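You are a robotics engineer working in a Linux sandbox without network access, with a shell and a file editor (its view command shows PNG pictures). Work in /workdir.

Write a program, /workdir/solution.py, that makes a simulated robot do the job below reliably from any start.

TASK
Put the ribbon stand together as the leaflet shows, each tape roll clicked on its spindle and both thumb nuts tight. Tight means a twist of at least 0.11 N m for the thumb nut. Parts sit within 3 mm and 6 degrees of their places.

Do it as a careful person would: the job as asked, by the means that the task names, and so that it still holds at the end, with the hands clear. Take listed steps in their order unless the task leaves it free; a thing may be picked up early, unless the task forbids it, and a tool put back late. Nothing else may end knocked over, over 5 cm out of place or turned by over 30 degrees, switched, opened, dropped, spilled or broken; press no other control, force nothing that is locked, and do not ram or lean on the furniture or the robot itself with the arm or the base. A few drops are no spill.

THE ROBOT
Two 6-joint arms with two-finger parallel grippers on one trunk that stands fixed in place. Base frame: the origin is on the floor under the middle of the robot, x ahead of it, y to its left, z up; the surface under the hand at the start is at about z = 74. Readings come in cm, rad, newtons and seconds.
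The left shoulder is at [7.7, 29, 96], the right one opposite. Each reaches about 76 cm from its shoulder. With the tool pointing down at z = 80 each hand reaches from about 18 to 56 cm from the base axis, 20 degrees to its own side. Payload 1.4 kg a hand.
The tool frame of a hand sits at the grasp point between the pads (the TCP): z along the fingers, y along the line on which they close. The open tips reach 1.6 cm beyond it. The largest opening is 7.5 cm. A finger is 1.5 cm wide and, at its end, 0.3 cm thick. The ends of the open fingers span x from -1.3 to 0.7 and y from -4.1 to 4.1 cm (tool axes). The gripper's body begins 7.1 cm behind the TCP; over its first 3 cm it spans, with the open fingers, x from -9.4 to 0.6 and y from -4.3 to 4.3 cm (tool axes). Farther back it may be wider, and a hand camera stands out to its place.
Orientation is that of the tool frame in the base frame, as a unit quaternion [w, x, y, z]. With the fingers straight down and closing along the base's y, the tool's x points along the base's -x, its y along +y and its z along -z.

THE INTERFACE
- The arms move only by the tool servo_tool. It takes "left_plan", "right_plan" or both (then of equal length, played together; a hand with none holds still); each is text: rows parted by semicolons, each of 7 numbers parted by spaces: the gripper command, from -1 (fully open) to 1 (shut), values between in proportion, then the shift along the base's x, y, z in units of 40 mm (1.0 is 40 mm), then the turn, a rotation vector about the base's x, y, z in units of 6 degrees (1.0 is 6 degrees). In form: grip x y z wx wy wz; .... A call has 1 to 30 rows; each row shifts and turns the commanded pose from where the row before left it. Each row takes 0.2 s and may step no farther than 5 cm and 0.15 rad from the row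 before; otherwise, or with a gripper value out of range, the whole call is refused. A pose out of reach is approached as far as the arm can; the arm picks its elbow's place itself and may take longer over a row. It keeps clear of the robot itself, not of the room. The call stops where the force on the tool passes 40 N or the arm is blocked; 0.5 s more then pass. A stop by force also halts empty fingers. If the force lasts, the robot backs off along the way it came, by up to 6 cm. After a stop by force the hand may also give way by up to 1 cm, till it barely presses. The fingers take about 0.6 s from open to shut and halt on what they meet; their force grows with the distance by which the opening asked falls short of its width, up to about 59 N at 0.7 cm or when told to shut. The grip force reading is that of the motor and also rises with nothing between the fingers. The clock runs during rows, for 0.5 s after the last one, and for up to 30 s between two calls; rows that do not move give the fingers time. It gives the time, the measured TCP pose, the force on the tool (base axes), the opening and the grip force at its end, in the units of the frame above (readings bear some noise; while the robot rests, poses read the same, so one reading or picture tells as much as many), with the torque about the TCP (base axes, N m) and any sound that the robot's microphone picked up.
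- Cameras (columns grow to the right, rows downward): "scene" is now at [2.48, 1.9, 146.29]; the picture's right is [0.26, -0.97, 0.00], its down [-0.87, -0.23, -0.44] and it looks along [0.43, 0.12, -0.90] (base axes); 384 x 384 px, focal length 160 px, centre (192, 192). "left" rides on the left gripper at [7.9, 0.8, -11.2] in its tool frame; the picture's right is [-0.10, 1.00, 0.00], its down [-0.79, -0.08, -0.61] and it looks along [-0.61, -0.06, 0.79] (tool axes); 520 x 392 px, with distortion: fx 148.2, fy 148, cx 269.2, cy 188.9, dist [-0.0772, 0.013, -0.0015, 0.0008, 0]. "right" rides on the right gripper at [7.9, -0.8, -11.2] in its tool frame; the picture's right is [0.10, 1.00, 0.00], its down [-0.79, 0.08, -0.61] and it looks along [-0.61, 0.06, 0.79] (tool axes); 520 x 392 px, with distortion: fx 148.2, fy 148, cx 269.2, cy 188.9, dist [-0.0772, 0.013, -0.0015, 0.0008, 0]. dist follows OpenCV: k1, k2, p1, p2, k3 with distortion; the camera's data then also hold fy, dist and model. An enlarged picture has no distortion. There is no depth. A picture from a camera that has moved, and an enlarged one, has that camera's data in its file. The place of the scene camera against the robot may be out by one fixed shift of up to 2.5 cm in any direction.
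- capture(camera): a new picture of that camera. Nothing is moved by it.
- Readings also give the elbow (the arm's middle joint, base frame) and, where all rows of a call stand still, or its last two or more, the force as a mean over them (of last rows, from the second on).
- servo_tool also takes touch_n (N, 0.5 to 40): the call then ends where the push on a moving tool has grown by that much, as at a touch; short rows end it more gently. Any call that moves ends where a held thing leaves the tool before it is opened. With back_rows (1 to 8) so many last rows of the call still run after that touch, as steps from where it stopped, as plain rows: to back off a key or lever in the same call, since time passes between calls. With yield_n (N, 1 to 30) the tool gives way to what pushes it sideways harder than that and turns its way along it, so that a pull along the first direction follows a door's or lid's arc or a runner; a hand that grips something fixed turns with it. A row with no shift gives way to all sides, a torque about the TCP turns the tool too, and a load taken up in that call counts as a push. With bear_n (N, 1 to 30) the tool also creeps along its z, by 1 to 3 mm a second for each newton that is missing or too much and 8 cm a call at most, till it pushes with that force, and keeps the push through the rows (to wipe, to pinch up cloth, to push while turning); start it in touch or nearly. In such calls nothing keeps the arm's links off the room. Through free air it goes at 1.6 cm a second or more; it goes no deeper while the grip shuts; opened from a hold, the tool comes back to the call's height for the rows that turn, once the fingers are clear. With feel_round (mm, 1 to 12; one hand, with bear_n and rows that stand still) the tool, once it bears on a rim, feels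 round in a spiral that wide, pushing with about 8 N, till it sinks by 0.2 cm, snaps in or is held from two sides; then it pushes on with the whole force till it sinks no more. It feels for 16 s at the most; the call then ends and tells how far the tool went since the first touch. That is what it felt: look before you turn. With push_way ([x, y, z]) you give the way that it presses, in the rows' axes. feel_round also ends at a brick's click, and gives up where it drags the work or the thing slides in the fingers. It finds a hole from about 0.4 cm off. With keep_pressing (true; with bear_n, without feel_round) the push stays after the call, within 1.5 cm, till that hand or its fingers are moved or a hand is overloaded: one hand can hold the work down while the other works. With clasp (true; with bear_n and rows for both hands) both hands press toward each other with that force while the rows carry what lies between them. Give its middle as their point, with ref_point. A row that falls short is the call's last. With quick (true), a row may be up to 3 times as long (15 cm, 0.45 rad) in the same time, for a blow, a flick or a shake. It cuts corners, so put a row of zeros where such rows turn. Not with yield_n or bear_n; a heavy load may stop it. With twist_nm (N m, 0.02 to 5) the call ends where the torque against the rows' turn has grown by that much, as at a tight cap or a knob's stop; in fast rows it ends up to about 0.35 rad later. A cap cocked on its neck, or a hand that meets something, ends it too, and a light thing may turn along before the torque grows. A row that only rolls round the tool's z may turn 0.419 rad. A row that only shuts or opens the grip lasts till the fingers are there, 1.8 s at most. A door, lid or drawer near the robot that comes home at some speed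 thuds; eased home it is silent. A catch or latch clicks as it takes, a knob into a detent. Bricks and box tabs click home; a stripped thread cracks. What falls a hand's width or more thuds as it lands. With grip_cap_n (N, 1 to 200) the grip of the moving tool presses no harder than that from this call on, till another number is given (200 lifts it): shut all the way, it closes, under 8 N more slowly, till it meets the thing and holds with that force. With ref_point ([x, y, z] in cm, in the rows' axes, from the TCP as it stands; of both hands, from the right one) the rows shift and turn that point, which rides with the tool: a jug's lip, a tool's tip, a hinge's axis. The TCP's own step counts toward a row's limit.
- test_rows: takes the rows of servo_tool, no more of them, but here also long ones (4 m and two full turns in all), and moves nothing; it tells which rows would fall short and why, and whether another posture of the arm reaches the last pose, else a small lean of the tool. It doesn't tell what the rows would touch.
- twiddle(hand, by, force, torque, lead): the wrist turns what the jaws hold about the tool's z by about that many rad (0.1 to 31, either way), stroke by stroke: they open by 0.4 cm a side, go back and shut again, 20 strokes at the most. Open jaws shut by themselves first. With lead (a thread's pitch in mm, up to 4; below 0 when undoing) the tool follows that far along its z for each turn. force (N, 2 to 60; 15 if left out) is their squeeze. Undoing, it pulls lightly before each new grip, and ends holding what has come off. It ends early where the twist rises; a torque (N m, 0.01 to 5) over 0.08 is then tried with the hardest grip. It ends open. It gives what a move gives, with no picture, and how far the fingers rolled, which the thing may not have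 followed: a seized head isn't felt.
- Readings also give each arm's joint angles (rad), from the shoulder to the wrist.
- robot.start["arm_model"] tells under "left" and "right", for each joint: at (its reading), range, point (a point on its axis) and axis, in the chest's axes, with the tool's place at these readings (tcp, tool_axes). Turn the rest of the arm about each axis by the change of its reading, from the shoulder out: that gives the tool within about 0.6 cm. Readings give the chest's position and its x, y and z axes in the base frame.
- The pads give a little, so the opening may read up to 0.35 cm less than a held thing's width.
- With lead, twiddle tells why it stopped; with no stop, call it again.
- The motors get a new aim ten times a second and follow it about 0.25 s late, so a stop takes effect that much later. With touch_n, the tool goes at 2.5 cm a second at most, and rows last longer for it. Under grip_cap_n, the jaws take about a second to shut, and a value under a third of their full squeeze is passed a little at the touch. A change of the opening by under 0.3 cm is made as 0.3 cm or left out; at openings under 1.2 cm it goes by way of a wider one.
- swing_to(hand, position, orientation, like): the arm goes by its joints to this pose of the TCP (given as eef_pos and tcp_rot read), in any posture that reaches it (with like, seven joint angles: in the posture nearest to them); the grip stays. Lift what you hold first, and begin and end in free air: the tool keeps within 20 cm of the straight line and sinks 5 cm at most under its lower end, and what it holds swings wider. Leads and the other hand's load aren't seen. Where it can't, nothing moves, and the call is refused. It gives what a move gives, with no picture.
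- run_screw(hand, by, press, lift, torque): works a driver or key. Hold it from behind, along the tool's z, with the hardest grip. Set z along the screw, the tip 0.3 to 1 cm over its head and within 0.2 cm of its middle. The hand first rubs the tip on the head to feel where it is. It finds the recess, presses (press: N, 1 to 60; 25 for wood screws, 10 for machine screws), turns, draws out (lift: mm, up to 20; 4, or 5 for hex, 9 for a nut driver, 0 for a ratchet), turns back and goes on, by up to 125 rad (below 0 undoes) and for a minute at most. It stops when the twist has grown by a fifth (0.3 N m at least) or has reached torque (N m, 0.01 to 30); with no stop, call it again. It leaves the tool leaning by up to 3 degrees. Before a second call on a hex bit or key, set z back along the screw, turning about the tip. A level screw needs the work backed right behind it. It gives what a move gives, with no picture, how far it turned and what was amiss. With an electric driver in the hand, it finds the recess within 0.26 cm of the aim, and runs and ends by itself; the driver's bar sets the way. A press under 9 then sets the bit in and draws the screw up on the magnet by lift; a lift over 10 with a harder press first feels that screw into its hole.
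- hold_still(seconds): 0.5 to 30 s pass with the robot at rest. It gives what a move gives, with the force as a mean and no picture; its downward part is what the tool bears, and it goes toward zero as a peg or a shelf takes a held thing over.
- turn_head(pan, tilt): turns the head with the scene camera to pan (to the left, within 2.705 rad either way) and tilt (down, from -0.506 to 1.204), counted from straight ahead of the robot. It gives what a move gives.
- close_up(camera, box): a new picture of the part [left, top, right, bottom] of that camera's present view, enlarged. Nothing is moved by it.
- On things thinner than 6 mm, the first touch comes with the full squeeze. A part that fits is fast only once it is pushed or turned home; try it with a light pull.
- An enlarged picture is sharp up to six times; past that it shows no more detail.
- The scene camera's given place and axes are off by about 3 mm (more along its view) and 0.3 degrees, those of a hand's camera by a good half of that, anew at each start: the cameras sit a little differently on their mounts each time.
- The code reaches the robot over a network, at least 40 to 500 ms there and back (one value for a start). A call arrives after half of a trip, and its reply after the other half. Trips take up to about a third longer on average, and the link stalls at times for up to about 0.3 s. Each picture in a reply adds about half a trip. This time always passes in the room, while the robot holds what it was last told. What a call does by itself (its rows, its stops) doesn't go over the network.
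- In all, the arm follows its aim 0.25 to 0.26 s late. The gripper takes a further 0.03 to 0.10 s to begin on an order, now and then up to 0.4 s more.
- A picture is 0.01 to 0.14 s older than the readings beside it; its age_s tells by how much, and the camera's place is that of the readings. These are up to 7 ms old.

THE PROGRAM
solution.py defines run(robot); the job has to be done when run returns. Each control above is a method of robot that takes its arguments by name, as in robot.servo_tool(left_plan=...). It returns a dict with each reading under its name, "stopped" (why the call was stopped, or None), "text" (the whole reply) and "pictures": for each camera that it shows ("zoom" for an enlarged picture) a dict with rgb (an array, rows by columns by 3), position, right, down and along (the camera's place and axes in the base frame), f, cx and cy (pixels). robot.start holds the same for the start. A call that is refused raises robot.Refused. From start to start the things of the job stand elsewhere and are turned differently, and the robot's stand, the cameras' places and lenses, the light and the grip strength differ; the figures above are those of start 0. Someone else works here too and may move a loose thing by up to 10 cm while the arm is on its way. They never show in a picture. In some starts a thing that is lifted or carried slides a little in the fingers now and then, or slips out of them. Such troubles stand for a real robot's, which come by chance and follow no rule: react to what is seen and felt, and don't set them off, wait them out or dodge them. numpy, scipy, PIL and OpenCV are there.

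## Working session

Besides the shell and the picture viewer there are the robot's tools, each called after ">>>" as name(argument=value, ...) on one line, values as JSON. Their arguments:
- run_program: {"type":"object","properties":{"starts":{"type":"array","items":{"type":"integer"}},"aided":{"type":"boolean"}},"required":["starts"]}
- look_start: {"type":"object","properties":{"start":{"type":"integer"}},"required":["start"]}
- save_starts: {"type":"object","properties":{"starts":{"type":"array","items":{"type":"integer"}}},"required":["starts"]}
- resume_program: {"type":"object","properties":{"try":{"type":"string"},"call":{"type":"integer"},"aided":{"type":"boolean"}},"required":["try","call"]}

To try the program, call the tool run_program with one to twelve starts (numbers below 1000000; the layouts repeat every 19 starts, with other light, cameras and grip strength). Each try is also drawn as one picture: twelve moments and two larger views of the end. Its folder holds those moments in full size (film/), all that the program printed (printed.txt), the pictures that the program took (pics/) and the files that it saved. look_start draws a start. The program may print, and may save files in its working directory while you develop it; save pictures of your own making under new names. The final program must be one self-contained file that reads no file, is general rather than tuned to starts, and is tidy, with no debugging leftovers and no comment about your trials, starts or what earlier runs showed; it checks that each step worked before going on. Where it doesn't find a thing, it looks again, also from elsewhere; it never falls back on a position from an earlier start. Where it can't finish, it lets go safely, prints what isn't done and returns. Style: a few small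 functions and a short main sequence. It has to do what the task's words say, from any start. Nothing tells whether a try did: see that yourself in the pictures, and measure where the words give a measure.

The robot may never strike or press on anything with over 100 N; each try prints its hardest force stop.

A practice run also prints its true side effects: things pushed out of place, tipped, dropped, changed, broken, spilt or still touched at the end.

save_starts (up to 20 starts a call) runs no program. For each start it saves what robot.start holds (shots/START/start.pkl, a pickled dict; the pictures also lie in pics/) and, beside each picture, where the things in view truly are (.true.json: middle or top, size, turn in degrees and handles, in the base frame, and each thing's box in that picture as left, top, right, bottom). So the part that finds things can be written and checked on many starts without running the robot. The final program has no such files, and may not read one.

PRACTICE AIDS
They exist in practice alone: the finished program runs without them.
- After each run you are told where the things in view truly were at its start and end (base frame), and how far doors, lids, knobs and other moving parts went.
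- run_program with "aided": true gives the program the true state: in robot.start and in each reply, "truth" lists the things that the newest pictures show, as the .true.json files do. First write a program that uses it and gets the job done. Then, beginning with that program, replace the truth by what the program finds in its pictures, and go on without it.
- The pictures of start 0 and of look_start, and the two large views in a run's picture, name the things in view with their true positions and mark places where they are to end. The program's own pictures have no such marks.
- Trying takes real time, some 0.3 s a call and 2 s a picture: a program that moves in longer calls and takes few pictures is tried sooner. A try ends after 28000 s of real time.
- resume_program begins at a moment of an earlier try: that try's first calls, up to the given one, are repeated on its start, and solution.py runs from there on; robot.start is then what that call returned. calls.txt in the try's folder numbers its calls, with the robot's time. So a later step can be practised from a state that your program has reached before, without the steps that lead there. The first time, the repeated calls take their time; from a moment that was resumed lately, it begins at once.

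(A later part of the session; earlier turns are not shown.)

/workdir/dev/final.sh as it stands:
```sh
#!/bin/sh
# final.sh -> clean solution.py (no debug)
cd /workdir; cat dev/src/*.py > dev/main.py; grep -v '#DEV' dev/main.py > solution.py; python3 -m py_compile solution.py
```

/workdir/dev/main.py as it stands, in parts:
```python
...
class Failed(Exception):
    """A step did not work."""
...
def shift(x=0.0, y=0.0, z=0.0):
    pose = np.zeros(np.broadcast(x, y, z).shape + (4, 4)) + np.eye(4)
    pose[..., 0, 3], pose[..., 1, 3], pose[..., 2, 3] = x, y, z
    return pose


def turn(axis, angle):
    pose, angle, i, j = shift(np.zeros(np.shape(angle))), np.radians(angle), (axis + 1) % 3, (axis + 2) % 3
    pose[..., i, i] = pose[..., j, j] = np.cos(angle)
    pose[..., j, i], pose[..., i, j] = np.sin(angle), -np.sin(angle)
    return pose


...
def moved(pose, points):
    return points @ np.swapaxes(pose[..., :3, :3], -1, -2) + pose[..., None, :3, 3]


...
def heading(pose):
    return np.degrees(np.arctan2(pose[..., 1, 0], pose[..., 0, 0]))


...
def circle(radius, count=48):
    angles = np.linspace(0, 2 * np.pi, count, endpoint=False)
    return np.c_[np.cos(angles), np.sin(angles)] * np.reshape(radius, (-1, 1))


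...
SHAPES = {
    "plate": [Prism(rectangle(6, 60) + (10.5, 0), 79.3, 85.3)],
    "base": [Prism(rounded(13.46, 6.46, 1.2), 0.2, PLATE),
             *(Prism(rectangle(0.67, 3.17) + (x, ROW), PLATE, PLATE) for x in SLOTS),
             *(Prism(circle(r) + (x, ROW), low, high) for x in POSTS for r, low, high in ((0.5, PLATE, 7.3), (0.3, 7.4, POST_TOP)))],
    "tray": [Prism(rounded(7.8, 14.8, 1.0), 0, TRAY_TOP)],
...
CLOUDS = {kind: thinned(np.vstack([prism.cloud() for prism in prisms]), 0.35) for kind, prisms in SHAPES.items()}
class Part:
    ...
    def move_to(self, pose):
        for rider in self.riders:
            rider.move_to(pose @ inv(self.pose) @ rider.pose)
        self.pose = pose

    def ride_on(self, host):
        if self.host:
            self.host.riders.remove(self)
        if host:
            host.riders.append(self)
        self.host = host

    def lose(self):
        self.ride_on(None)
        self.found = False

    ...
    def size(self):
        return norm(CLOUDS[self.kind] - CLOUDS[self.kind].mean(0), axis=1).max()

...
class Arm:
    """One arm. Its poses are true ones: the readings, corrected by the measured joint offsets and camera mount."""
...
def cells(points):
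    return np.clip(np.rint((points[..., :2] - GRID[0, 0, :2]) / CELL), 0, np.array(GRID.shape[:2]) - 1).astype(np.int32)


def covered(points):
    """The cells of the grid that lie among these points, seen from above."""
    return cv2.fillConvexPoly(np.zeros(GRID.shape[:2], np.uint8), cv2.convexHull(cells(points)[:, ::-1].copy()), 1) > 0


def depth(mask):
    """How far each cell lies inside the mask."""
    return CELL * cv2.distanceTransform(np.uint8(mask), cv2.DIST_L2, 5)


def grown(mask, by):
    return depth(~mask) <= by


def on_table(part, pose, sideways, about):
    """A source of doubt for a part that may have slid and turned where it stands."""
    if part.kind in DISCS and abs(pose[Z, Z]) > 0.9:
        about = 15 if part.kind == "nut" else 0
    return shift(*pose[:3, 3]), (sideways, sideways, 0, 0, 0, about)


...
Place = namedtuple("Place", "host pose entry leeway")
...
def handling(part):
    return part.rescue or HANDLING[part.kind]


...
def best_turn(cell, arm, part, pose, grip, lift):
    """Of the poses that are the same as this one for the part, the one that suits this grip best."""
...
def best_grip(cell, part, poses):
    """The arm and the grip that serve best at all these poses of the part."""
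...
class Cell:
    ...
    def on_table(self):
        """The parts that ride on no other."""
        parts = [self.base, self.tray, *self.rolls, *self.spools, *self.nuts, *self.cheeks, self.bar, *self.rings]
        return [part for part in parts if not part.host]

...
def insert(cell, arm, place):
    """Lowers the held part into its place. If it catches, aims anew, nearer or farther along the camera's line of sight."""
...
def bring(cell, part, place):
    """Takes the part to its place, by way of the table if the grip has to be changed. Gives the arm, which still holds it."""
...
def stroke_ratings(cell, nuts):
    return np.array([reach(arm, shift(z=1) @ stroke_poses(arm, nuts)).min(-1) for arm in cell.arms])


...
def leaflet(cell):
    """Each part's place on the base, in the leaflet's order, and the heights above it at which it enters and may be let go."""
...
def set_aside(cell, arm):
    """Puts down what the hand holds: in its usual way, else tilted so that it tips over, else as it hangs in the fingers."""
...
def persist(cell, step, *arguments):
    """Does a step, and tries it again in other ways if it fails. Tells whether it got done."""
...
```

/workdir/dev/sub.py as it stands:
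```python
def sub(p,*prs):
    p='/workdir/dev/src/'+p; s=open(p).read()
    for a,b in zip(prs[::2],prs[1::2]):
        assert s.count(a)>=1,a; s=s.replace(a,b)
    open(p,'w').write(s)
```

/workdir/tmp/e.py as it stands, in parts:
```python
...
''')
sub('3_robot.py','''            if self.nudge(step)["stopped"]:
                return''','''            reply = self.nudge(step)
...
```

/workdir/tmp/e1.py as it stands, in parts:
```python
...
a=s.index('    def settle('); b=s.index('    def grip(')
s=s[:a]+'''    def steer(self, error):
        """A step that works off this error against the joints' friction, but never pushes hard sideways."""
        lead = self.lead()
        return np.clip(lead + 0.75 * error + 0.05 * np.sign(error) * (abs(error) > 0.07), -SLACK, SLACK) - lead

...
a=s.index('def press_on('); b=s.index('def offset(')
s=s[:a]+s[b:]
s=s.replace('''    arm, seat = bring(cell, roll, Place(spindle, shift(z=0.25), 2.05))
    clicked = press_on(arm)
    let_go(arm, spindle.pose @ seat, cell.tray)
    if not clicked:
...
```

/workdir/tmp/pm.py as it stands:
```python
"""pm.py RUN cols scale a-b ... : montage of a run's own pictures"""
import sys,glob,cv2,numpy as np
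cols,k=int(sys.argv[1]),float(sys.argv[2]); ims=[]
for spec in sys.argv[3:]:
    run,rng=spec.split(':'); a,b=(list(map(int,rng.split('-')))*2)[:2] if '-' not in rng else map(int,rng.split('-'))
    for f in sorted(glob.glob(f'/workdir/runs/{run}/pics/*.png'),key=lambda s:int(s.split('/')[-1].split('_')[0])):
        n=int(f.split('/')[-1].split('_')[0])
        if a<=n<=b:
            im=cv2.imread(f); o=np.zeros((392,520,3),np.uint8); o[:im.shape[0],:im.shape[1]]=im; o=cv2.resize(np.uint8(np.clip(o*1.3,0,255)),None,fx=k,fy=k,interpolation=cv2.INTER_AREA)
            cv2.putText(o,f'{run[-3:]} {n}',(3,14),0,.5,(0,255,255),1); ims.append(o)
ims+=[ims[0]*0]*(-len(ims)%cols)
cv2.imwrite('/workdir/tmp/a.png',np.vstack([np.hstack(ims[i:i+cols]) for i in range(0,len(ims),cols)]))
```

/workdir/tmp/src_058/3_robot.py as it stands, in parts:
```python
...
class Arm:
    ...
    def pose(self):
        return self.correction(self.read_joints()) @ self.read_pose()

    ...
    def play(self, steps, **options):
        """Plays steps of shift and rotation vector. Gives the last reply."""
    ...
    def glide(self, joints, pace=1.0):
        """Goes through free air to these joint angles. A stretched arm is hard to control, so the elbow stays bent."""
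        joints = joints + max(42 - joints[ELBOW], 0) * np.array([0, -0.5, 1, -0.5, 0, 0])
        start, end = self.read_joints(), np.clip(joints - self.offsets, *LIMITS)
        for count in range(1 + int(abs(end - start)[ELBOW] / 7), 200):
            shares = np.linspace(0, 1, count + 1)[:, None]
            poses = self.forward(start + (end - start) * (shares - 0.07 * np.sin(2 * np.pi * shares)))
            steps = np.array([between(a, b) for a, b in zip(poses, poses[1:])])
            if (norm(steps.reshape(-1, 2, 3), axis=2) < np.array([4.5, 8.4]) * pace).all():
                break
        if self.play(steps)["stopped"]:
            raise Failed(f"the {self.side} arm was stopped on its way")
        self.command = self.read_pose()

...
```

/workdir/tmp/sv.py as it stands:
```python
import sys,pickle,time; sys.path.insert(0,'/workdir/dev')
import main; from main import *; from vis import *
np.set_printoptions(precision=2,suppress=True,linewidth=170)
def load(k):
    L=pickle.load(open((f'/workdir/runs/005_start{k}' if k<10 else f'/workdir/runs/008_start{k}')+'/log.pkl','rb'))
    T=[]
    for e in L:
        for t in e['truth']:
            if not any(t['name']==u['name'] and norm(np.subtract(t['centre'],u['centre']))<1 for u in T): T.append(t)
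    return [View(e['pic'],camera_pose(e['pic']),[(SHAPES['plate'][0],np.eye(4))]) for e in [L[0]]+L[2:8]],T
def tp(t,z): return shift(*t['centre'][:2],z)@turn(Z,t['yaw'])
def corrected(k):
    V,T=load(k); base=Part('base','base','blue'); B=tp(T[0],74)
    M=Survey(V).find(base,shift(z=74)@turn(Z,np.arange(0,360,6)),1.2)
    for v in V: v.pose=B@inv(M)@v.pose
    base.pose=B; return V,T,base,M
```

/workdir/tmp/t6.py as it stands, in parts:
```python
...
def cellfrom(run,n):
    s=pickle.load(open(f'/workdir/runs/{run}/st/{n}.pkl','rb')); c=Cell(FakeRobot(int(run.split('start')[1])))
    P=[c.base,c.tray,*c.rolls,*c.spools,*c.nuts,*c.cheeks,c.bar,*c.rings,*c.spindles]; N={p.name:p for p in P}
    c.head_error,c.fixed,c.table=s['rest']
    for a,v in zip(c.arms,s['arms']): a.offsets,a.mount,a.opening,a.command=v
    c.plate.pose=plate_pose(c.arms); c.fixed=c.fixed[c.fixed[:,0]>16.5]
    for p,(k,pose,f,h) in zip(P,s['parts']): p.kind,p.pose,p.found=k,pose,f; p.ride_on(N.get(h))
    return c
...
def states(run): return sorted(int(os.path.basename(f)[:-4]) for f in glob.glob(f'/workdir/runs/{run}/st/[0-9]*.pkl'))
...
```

View /workdir/tmp/a.png

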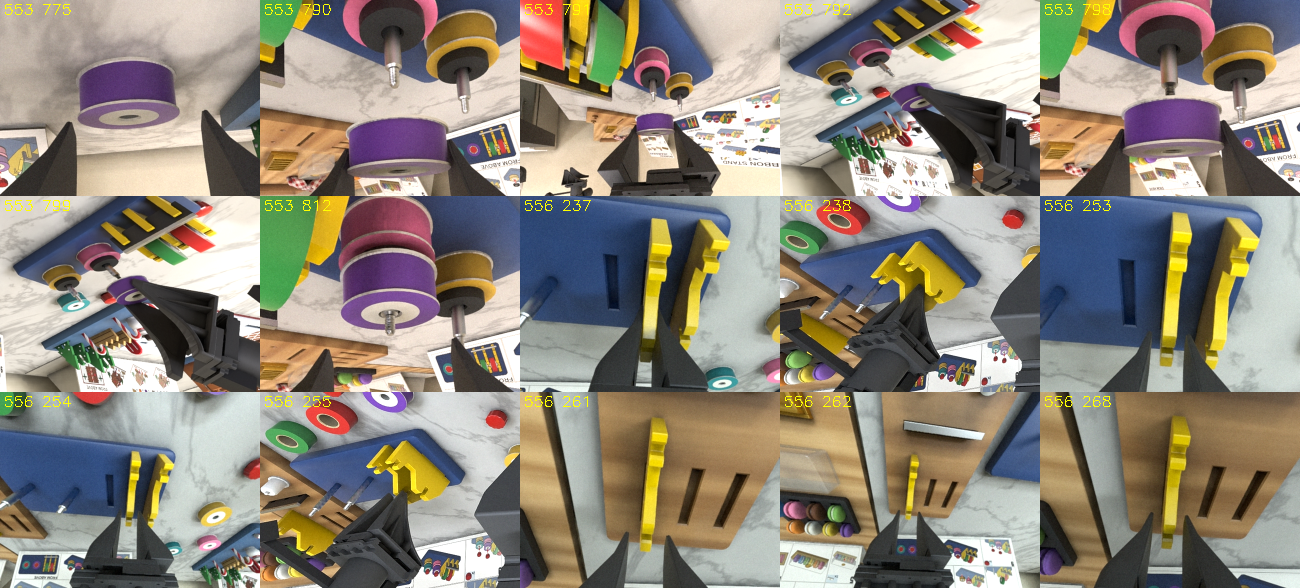

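```bash
cd /workdir && for s in 553 554 555 556; do ls runs/059_start$s/pics | grep scene.png | tr '\n' ' '; echo; done
```

```text
000_scene.png 005_scene.png 043_scene.png 139_scene.png 844_scene.png 
000_scene.png 005_scene.png 042_scene.png 432_scene.png 
000_scene.png 005_scene.png 047_scene.png 140_scene.png 186_scene.png 
000_scene.png 004_scene.png 042_scene.png 146_scene.png 281_scene.png 
```

```bash
cd /workdir && python3 tmp/pm.py 5 0.5 059_start553:826-843 059_start553:851-860 059_start556:268-280 059_start556:288-296 059_start555:120-139 059_start554:415-431
```

```text
(no output)
```

View /workdir/tmp/a.png

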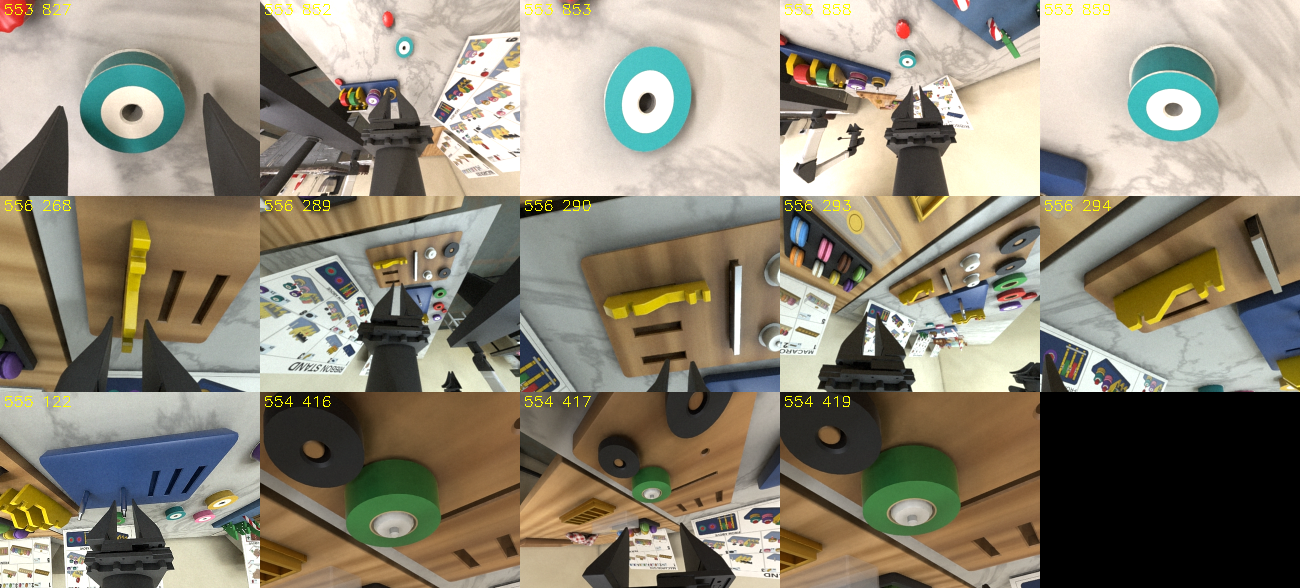

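```bash
cd /workdir && python3 - <<'E'
import sys; sys.path.insert(0,'/workdir/dev')
from sub import sub
sub('3_robot.py','''        if self.play(steps)["stopped"]:
            raise Failed(f"the {self.side} arm was stopped on its way")''','''        if stopped := self.play(steps)["stopped"]:
            raise Failed(stopped.split(";")[0])''')
E
sh dev/build.sh; cat > tmp/t18.py <<'E'
from t6 import *
import matplotlib
E
cat > tmp/t18.py <<'E'
from t6 import *
runs={}
for d in sorted(glob.glob('/workdir/runs/05[37]*')): runs[int(d.split('start')[1])%19]=os.path.basename(d)
im=np.full((800,1000,3),255,np.uint8)
def px(p): return (int(600-p[1]*10),int(900-p[0]*10))
for k,run in sorted(runs.items()):
    S={pickle.load(open(f'/workdir/runs/{run}/st/{n}.pkl','rb'))['step']:n for n in states(run)}
    c=cellfrom(run,S[3]); P=[p for p in c.on_table() if p.found]; loose=P[2:]
    C={p.name:cKDTree(moved(p.pose,CLOUDS[p.kind])[:,:2]) for p in P}
    gaps=[min(C[q.name].query(C[p.name].data)[0].min() for q in P if q is not p) for p in loose]
    fx=[cKDTree(c.fixed[:,:2]).query(C[p.name].data)[0].min() for p in loose] if len(c.fixed) else [9]
    edge=[depth(c.table)[tuple(cells(p.pose[:3,3]))] for p in loose]
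    print(k,'base',c.base.pose[:2,3].round(),round(heading(c.base.pose)),'tray',c.tray.pose[:2,3].round(),round(heading(c.tray.pose)),'b-t gap %.1f'%C['base'].query(C['tray'].data)[0].min(),'gaps',np.sort(gaps).round(1),'stranger %.1f'%min(fx),'rel x',(np.array([p.pose[0,3] for p in loose])-c.tray.pose[0,3]).round())
    for p in loose: cv2.circle(im,px(p.pose[:2,3]),int(p.size()*4),{'roll':(0,160,0),'spool':(200,0,200),'nut':(0,0,255)}[p.kind],2)
    for p in P[:2]: cv2.polylines(im,[np.array([px(q) for q in moved(p.pose,np.c_[SHAPES[p.kind][0].outline,np.zeros(28)])])],True,(255,100,0) if p is c.base else (0,140,200),1)
cv2.imwrite('/workdir/tmp/a.png',im)
E
cd tmp; python3 t18.py
```

```text
0 base [42. 15.] 15 tray [ 41. -16.] -90 b-t gap 13.8 gaps [3.2 3.2 3.5 5.7 7.9 8.  8.4 8.4] stranger 3.9 rel x [-19. -22.  -7. -16.  13.   0.  -6. -11.]Traceback (most recent call last):
  File "/workdir/tmp/t18.py", line 8, in <module>
    c=cellfrom(run,S[3]); P=[p for p in c.on_table() if p.found]; loose=P[2:]
                   ~^^^
KeyError: 3
```

View /workdir/tmp/a.png

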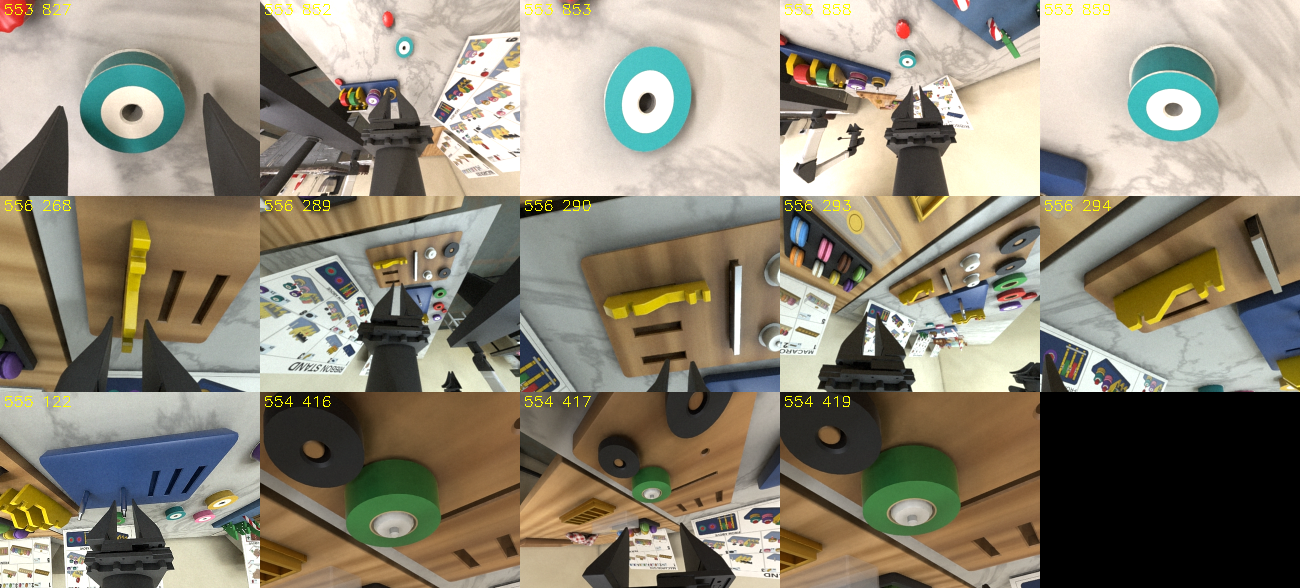

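```bash
cd /workdir/tmp && sed -i 's/c=cellfrom(run,S\[3\])/c=cellfrom(run,S.get(3) or S[4])/' t18.py && python3 t18.py
```

```text
0 base [42. 15.] 15 tray [ 41. -16.] -90 b-t gap 13.8 gaps [3.2 3.2 3.5 5.7 7.9 8.  8.4 8.4] stranger 3.9 rel x [-19. -22.  -7. -16.  13.   0.  -6. -11.]
1 base [41. -0.] -92 tray [ 43. -25.] -94 b-t gap 3.3 gaps [3.2 3.2 3.6 3.7 3.7 3.8 3.8 6.3] stranger 3.4 rel x [-15. -15. -17.  13.   1.  -0.  14. -14.]
2 base [53.  6.] -45 tray [ 46. -19.] -91 b-t gap 4.2 gaps [3.1 3.1 4.1 4.5 4.5 6.5 8.9 8.9] stranger 4.6 rel x [-13. -11.  -9.  -2.  25.  12. -12. -17.]
3 base [40.  7.] -89 tray [ 38. -19.] -87 b-t gap 4.2 gaps [2.8 2.8 3.4 3.4 4.8 5.8 5.8 5.9] stranger 4.2 rel x [-13. -17.   4.  10. -11. -12.  15.  11.]
4 base [56. 13.] -91 tray [ 52. -11.] -84 b-t gap 2.5 gaps [3.6 3.6 4.7 4.7 5.2 5.7 6.  9.1] stranger 3.7 rel x [-11.  19.  22.  13.   0.  18. -18. -16.]
5 base [51. -5.] -92 tray [ 46. -30.] -90 b-t gap 3.9 gaps [3.7 4.7 4.7 4.8 4.9 4.9 5.3 5.3] stranger 3.5 rel x [-15. -14.  14.   3.  -8.  18.  -7.  -6.]
6 base [41.  0.] -91 tray [ 40. -23.] -92 b-t gap 2.4 gaps [3.3 4.9 5.5 5.5 6.2 6.9 7.4 7.9] stranger 3.5 rel x [-17. -16.   6.  17.  -4.  22.  -3.  17.]
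7 base [47.  1.] -90 tray [ 48. -23.] -93 b-t gap 2.9 gaps [4.7 4.7 6.2 6.4 7.4 7.4 7.8 8.3] stranger 2.4 rel x [-15. -15.  -7. -13.   6.  15.  15. -18.]
8 base [53.  2.] 5 tray [ 49. -16.] -83 b-t gap 3.1 gaps [ 3.7  3.7  4.   4.7  4.7  5.1  8.2 13.2] stranger 5.6 rel x [-13.   2.  17.  -5. -17.  -3. -15. -21.]
9 base [46.  6.] -89 tray [ 42. -17.] -90 b-t gap 2.5 gaps [2.  3.1 3.6 3.7 3.7 3.7 4.3 6.3] stranger 3.1 rel x [-10. -15.  19. -16.  -7.  10.  -7.  14.]
10 base [51.  0.] -91 tray [ 49. -24.] -93 b-t gap 2.7 gaps [2.6 2.6 2.6 3.6 4.1 4.5 5.  5.3] stranger 5.3 rel x [-17. -16.  10. -10.  -5.   6.  -9.  13.]
11 base [45.  3.] -94 tray [ 38. -20.] -96 b-t gap 2.7 gaps [ 4.1  4.1  4.6  4.7  4.8  6.1  7.2 13.4] stranger 3.9 rel x [ -2. -10.  28.  11.  -8.  21.   9. -10.]
12 base [47. 13.] -94 tray [ 41. -12.] -90 b-t gap 3.2 gaps [2.8 3.  3.  3.9 4.3 5.  7.3 8.3] stranger 1.8 rel x [-15. -13.  10.  21.   7.  -6.  21. -12.]
13 base [41.  1.] -90 tray [ 38. -23.] -88 b-t gap 2.0 gaps [3.  3.  4.  4.1 5.3 5.3 5.4 8.1] stranger 4.6 rel x [-14. -15.  20.   8.  -1.  17.  -9. -16.]
14 base [44.  2.] -84 tray [ 40. -23.] -88 b-t gap 3.6 gaps [ 4.8  5.6  5.6  5.7  5.7  6.   6.6 10.3] stranger 4.6 rel x [-13.  19.  25. -12.   9.  16.  17.  -5.]
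15 base [45.  3.] -90 tray [ 40. -21.] -88 b-t gap 2.5 gaps [4.1 4.2 4.7 4.7 5.2 5.2 9.2 9.2] stranger 4.6 rel x [ 18.  -8.   2.  23. -12. -12.  11.  26.]
16 base [40. 13.] -99 tray [ 36. -14.] -92 b-t gap 5.7 gaps [ 3.3  4.3  4.3  4.3  4.5  4.7  8.8 12. ] stranger 3.2 rel x [-12. -13.   2.  21.   3.  23.  -9. -16.]
17 base [51.  1.] -91 tray [ 41. -26.] -94 b-t gap 5.8 gaps [2.8 4.3 4.3 4.4 4.4 6.6 8.8 9.3] stranger 4.0 rel x [-11.  -2.  -1.   9.  23.  26.  24. -10.]
18 base [48. 11.] 108 tray [ 45. -15.] -97 b-t gap 3.7 gaps [3.8 3.9 3.9 5.4 5.4 5.9 7.  7. ] stranger 2.2 rel x [-19. -16.   8.  -1. -13.  13. -23. -12.]
```

View /workdir/tmp/a.png

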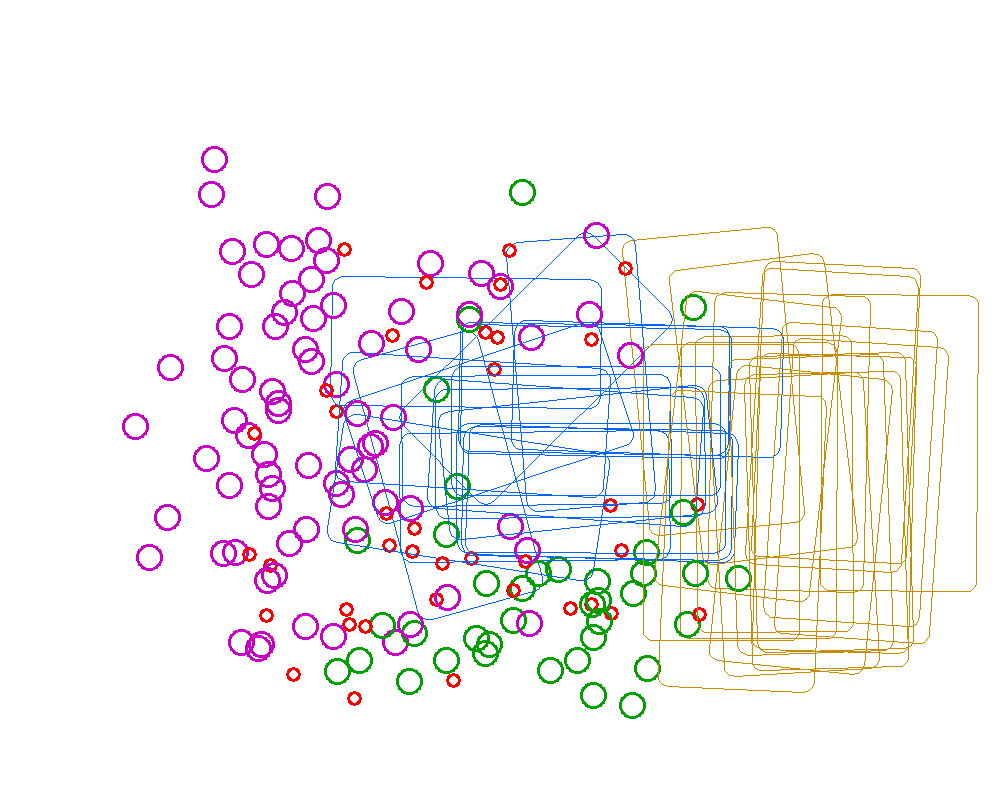

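```bash
cd /workdir/tmp && cat > t19.py <<'E'
"""made-up layouts through the whole plan, with perfect execution. t19.py first last"""
from t6 import *
from multiprocessing import Pool
runs={}
for d in sorted(glob.glob('/workdir/runs/05[37]*')): runs[int(d.split('start')[1])%19]=os.path.basename(d)
def real(k):
    run=runs[k]; S={pickle.load(open(f'/workdir/runs/{run}/st/{n}.pkl','rb'))['step']:n for n in states(run)}
    return cellfrom(run,S.get(3) or S[4])
POOL={'roll':[],'spool':[],'nut':[]}
for k in runs:
    for p in real(k).on_table()[2:]:
        if p.found: POOL[p.kind].append(p.pose[:2,3])
def xy(p): return moved(p.pose,CLOUDS[p.kind])[:,:2]
def made(seed):
    R=np.random.default_rng(seed); c=real(seed%19); D=depth(c.table); ok=grown(c.table,2.2); b0=c.base.pose
    def clear(p,others,gap):
        P=xy(p)
        return ok[tuple(cells(P).T)].all() and all(cKDTree(xy(q)).query(P)[0].min()>gap and not covered(xy(q))[tuple(cells(P).T)].any() for q in others) and (not len(c.fixed) or cKDTree(c.fixed[:,:2]).query(P)[0].min()>2)
    yaw=R.uniform(0,360) if R.uniform()<.5 else R.normal(-90,5)
    for _ in range(300):
        c.base.move_to(shift(*(b0[:2,3]+R.normal(0,4,2)),74)@turn(Z,yaw))
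        if clear(c.base,[c.tray],2) and 39<c.base.pose[0,3]<57: break
    else: c.base.move_to(b0)
    done=[c.base,c.tray]
    for p in (*c.rolls,*c.spools,*c.nuts):
        for _ in range(2000):
            q=R.choice(POOL[p.kind])+R.normal(0,2.5,2); p.pose=shift(*q,74); p.found=True
            if clear(p,done,2.7) and q[0]>19.5 and norm(abs(q)-(6,30))<68.5: break
        done.append(p)
    return c
LOG=[]
def pk(cell,arm,part,grip):
    arm.width=handling(part).width; grip=inv(part.pose)@best_turn(cell,arm,part,part.pose,grip,3)@grip
    arm.load,arm.hold=part,inv(grip); P=part.pose@grip; arm.pose=lambda:P; part.lose()
def lg(arm,pose,host=None):
    part,arm.load=arm.load,None; part.move_to(pose); part.ride_on(host); part.found=True
def pd(cell,arm,spot):
    part=arm.load; spot=best_turn(cell,arm,part,spot,inv(arm.hold),3); LOG.append('aside:'+part.name); lg(arm,spot)
def ins(cell,arm,place): return inv(place.host.pose)@best_turn(cell,arm,arm.load,place.host.pose@place.pose,inv(arm.hold),place.entry+1)
def cb(cell,site):
    arm,grip=best_grip(cell,cell.base,[cell.base.pose,site]); pk(cell,arm,cell.base,grip); lg(arm,site); LOG.append('carry(%.0f)'%cell.note if np.isscalar(cell.note) else 'carry')
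def co(cell,roll,spindle):
    arm,seat=bring(cell,roll,Place(spindle,shift(z=.25),2.05,1.)); lg(arm,spindle.pose@seat,cell.tray); roll.kind='reel'; spindle.ride_on(None)
def ti(cell,nut):
    r=stroke_ratings(cell,nut.pose).max()
    if r<.25: LOG.append('STROKE %.2f'%r)
def rec(cell):
    for arm in cell.arms:
        if arm.load: set_aside(cell,arm)
def wd(cell,giver): giver.load=None; LOG.append('handover')
Arm.rise=lambda *a:None
main.pick,main.let_go,main.put_down,main.insert,main.carry_base,main.click_on,main.tighten,main.recover,main.withdraw=pk,lg,pd,ins,cb,co,ti,rec,wd
main.offset=lambda *a:0; main.take_stock=lambda c:None; main.print=lambda *a:None
def lg2(*a): LOG.append('FAIL:'+str(a[1])+a[2])
main.log=lg2; import traceback; main._tb=traceback
def one(seed):
    cell=made(seed); LOG.clear(); places=leaflet(cell); left=list(places); b=cell.base.pose
    if persist(cell,site_base,places):
        while left and persist(cell,install,left[0],places[left[0]]): left.pop(0)
    L=[f'{x}*{LOG.count(x)}' if LOG.count(x)>1 else x for x in dict.fromkeys(LOG) if x not in('aside:red roll','aside:green roll') or LOG.count(x)>2]
    return f"{seed} {'OK ' if not left else 'BAD '+left[0].name+str(left[0].pose[:2,3].round())} base {b[:2,3].round()} {heading(b):.0f} -> {cell.base.pose[:2,3].round()} {heading(cell.base.pose):.0f} {L}"
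if __name__=='__main__':
    with Pool(4) as P:
        for line in P.imap(one,range(int(sys.argv[1]),int(sys.argv[2]))): print(line,flush=True)
E
nproc; time OMP_NUM_THREADS=1 timeout 560 python3 t19.py 0 190 > t19.out; wc -l t19.out; grep -c " OK " t19.out; grep "BAD\|FAIL\|STROKE" t19.out | cut -c1-260
```

```text
2
110 t19.out
110
12 OK  base [47. 17.] -19 -> [38. 14.] -69 ['carry(3)', "FAIL:the green roll can't be handed over"]
real	9m20.016s
user	0m0.619s
sys	0m0.072s
```

```bash
cd /workdir && sh dev/final.sh && diff tmp/solution_059.py solution.py; cp -r dev/src tmp/src_060
```

```text
487,488c487,488
<         if self.play(steps)["stopped"]:
<             raise Failed(f"the {self.side} arm was stopped on its way")
---
>         if stopped := self.play(steps)["stopped"]:
>             raise Failed(stopped.split(";")[0])
```

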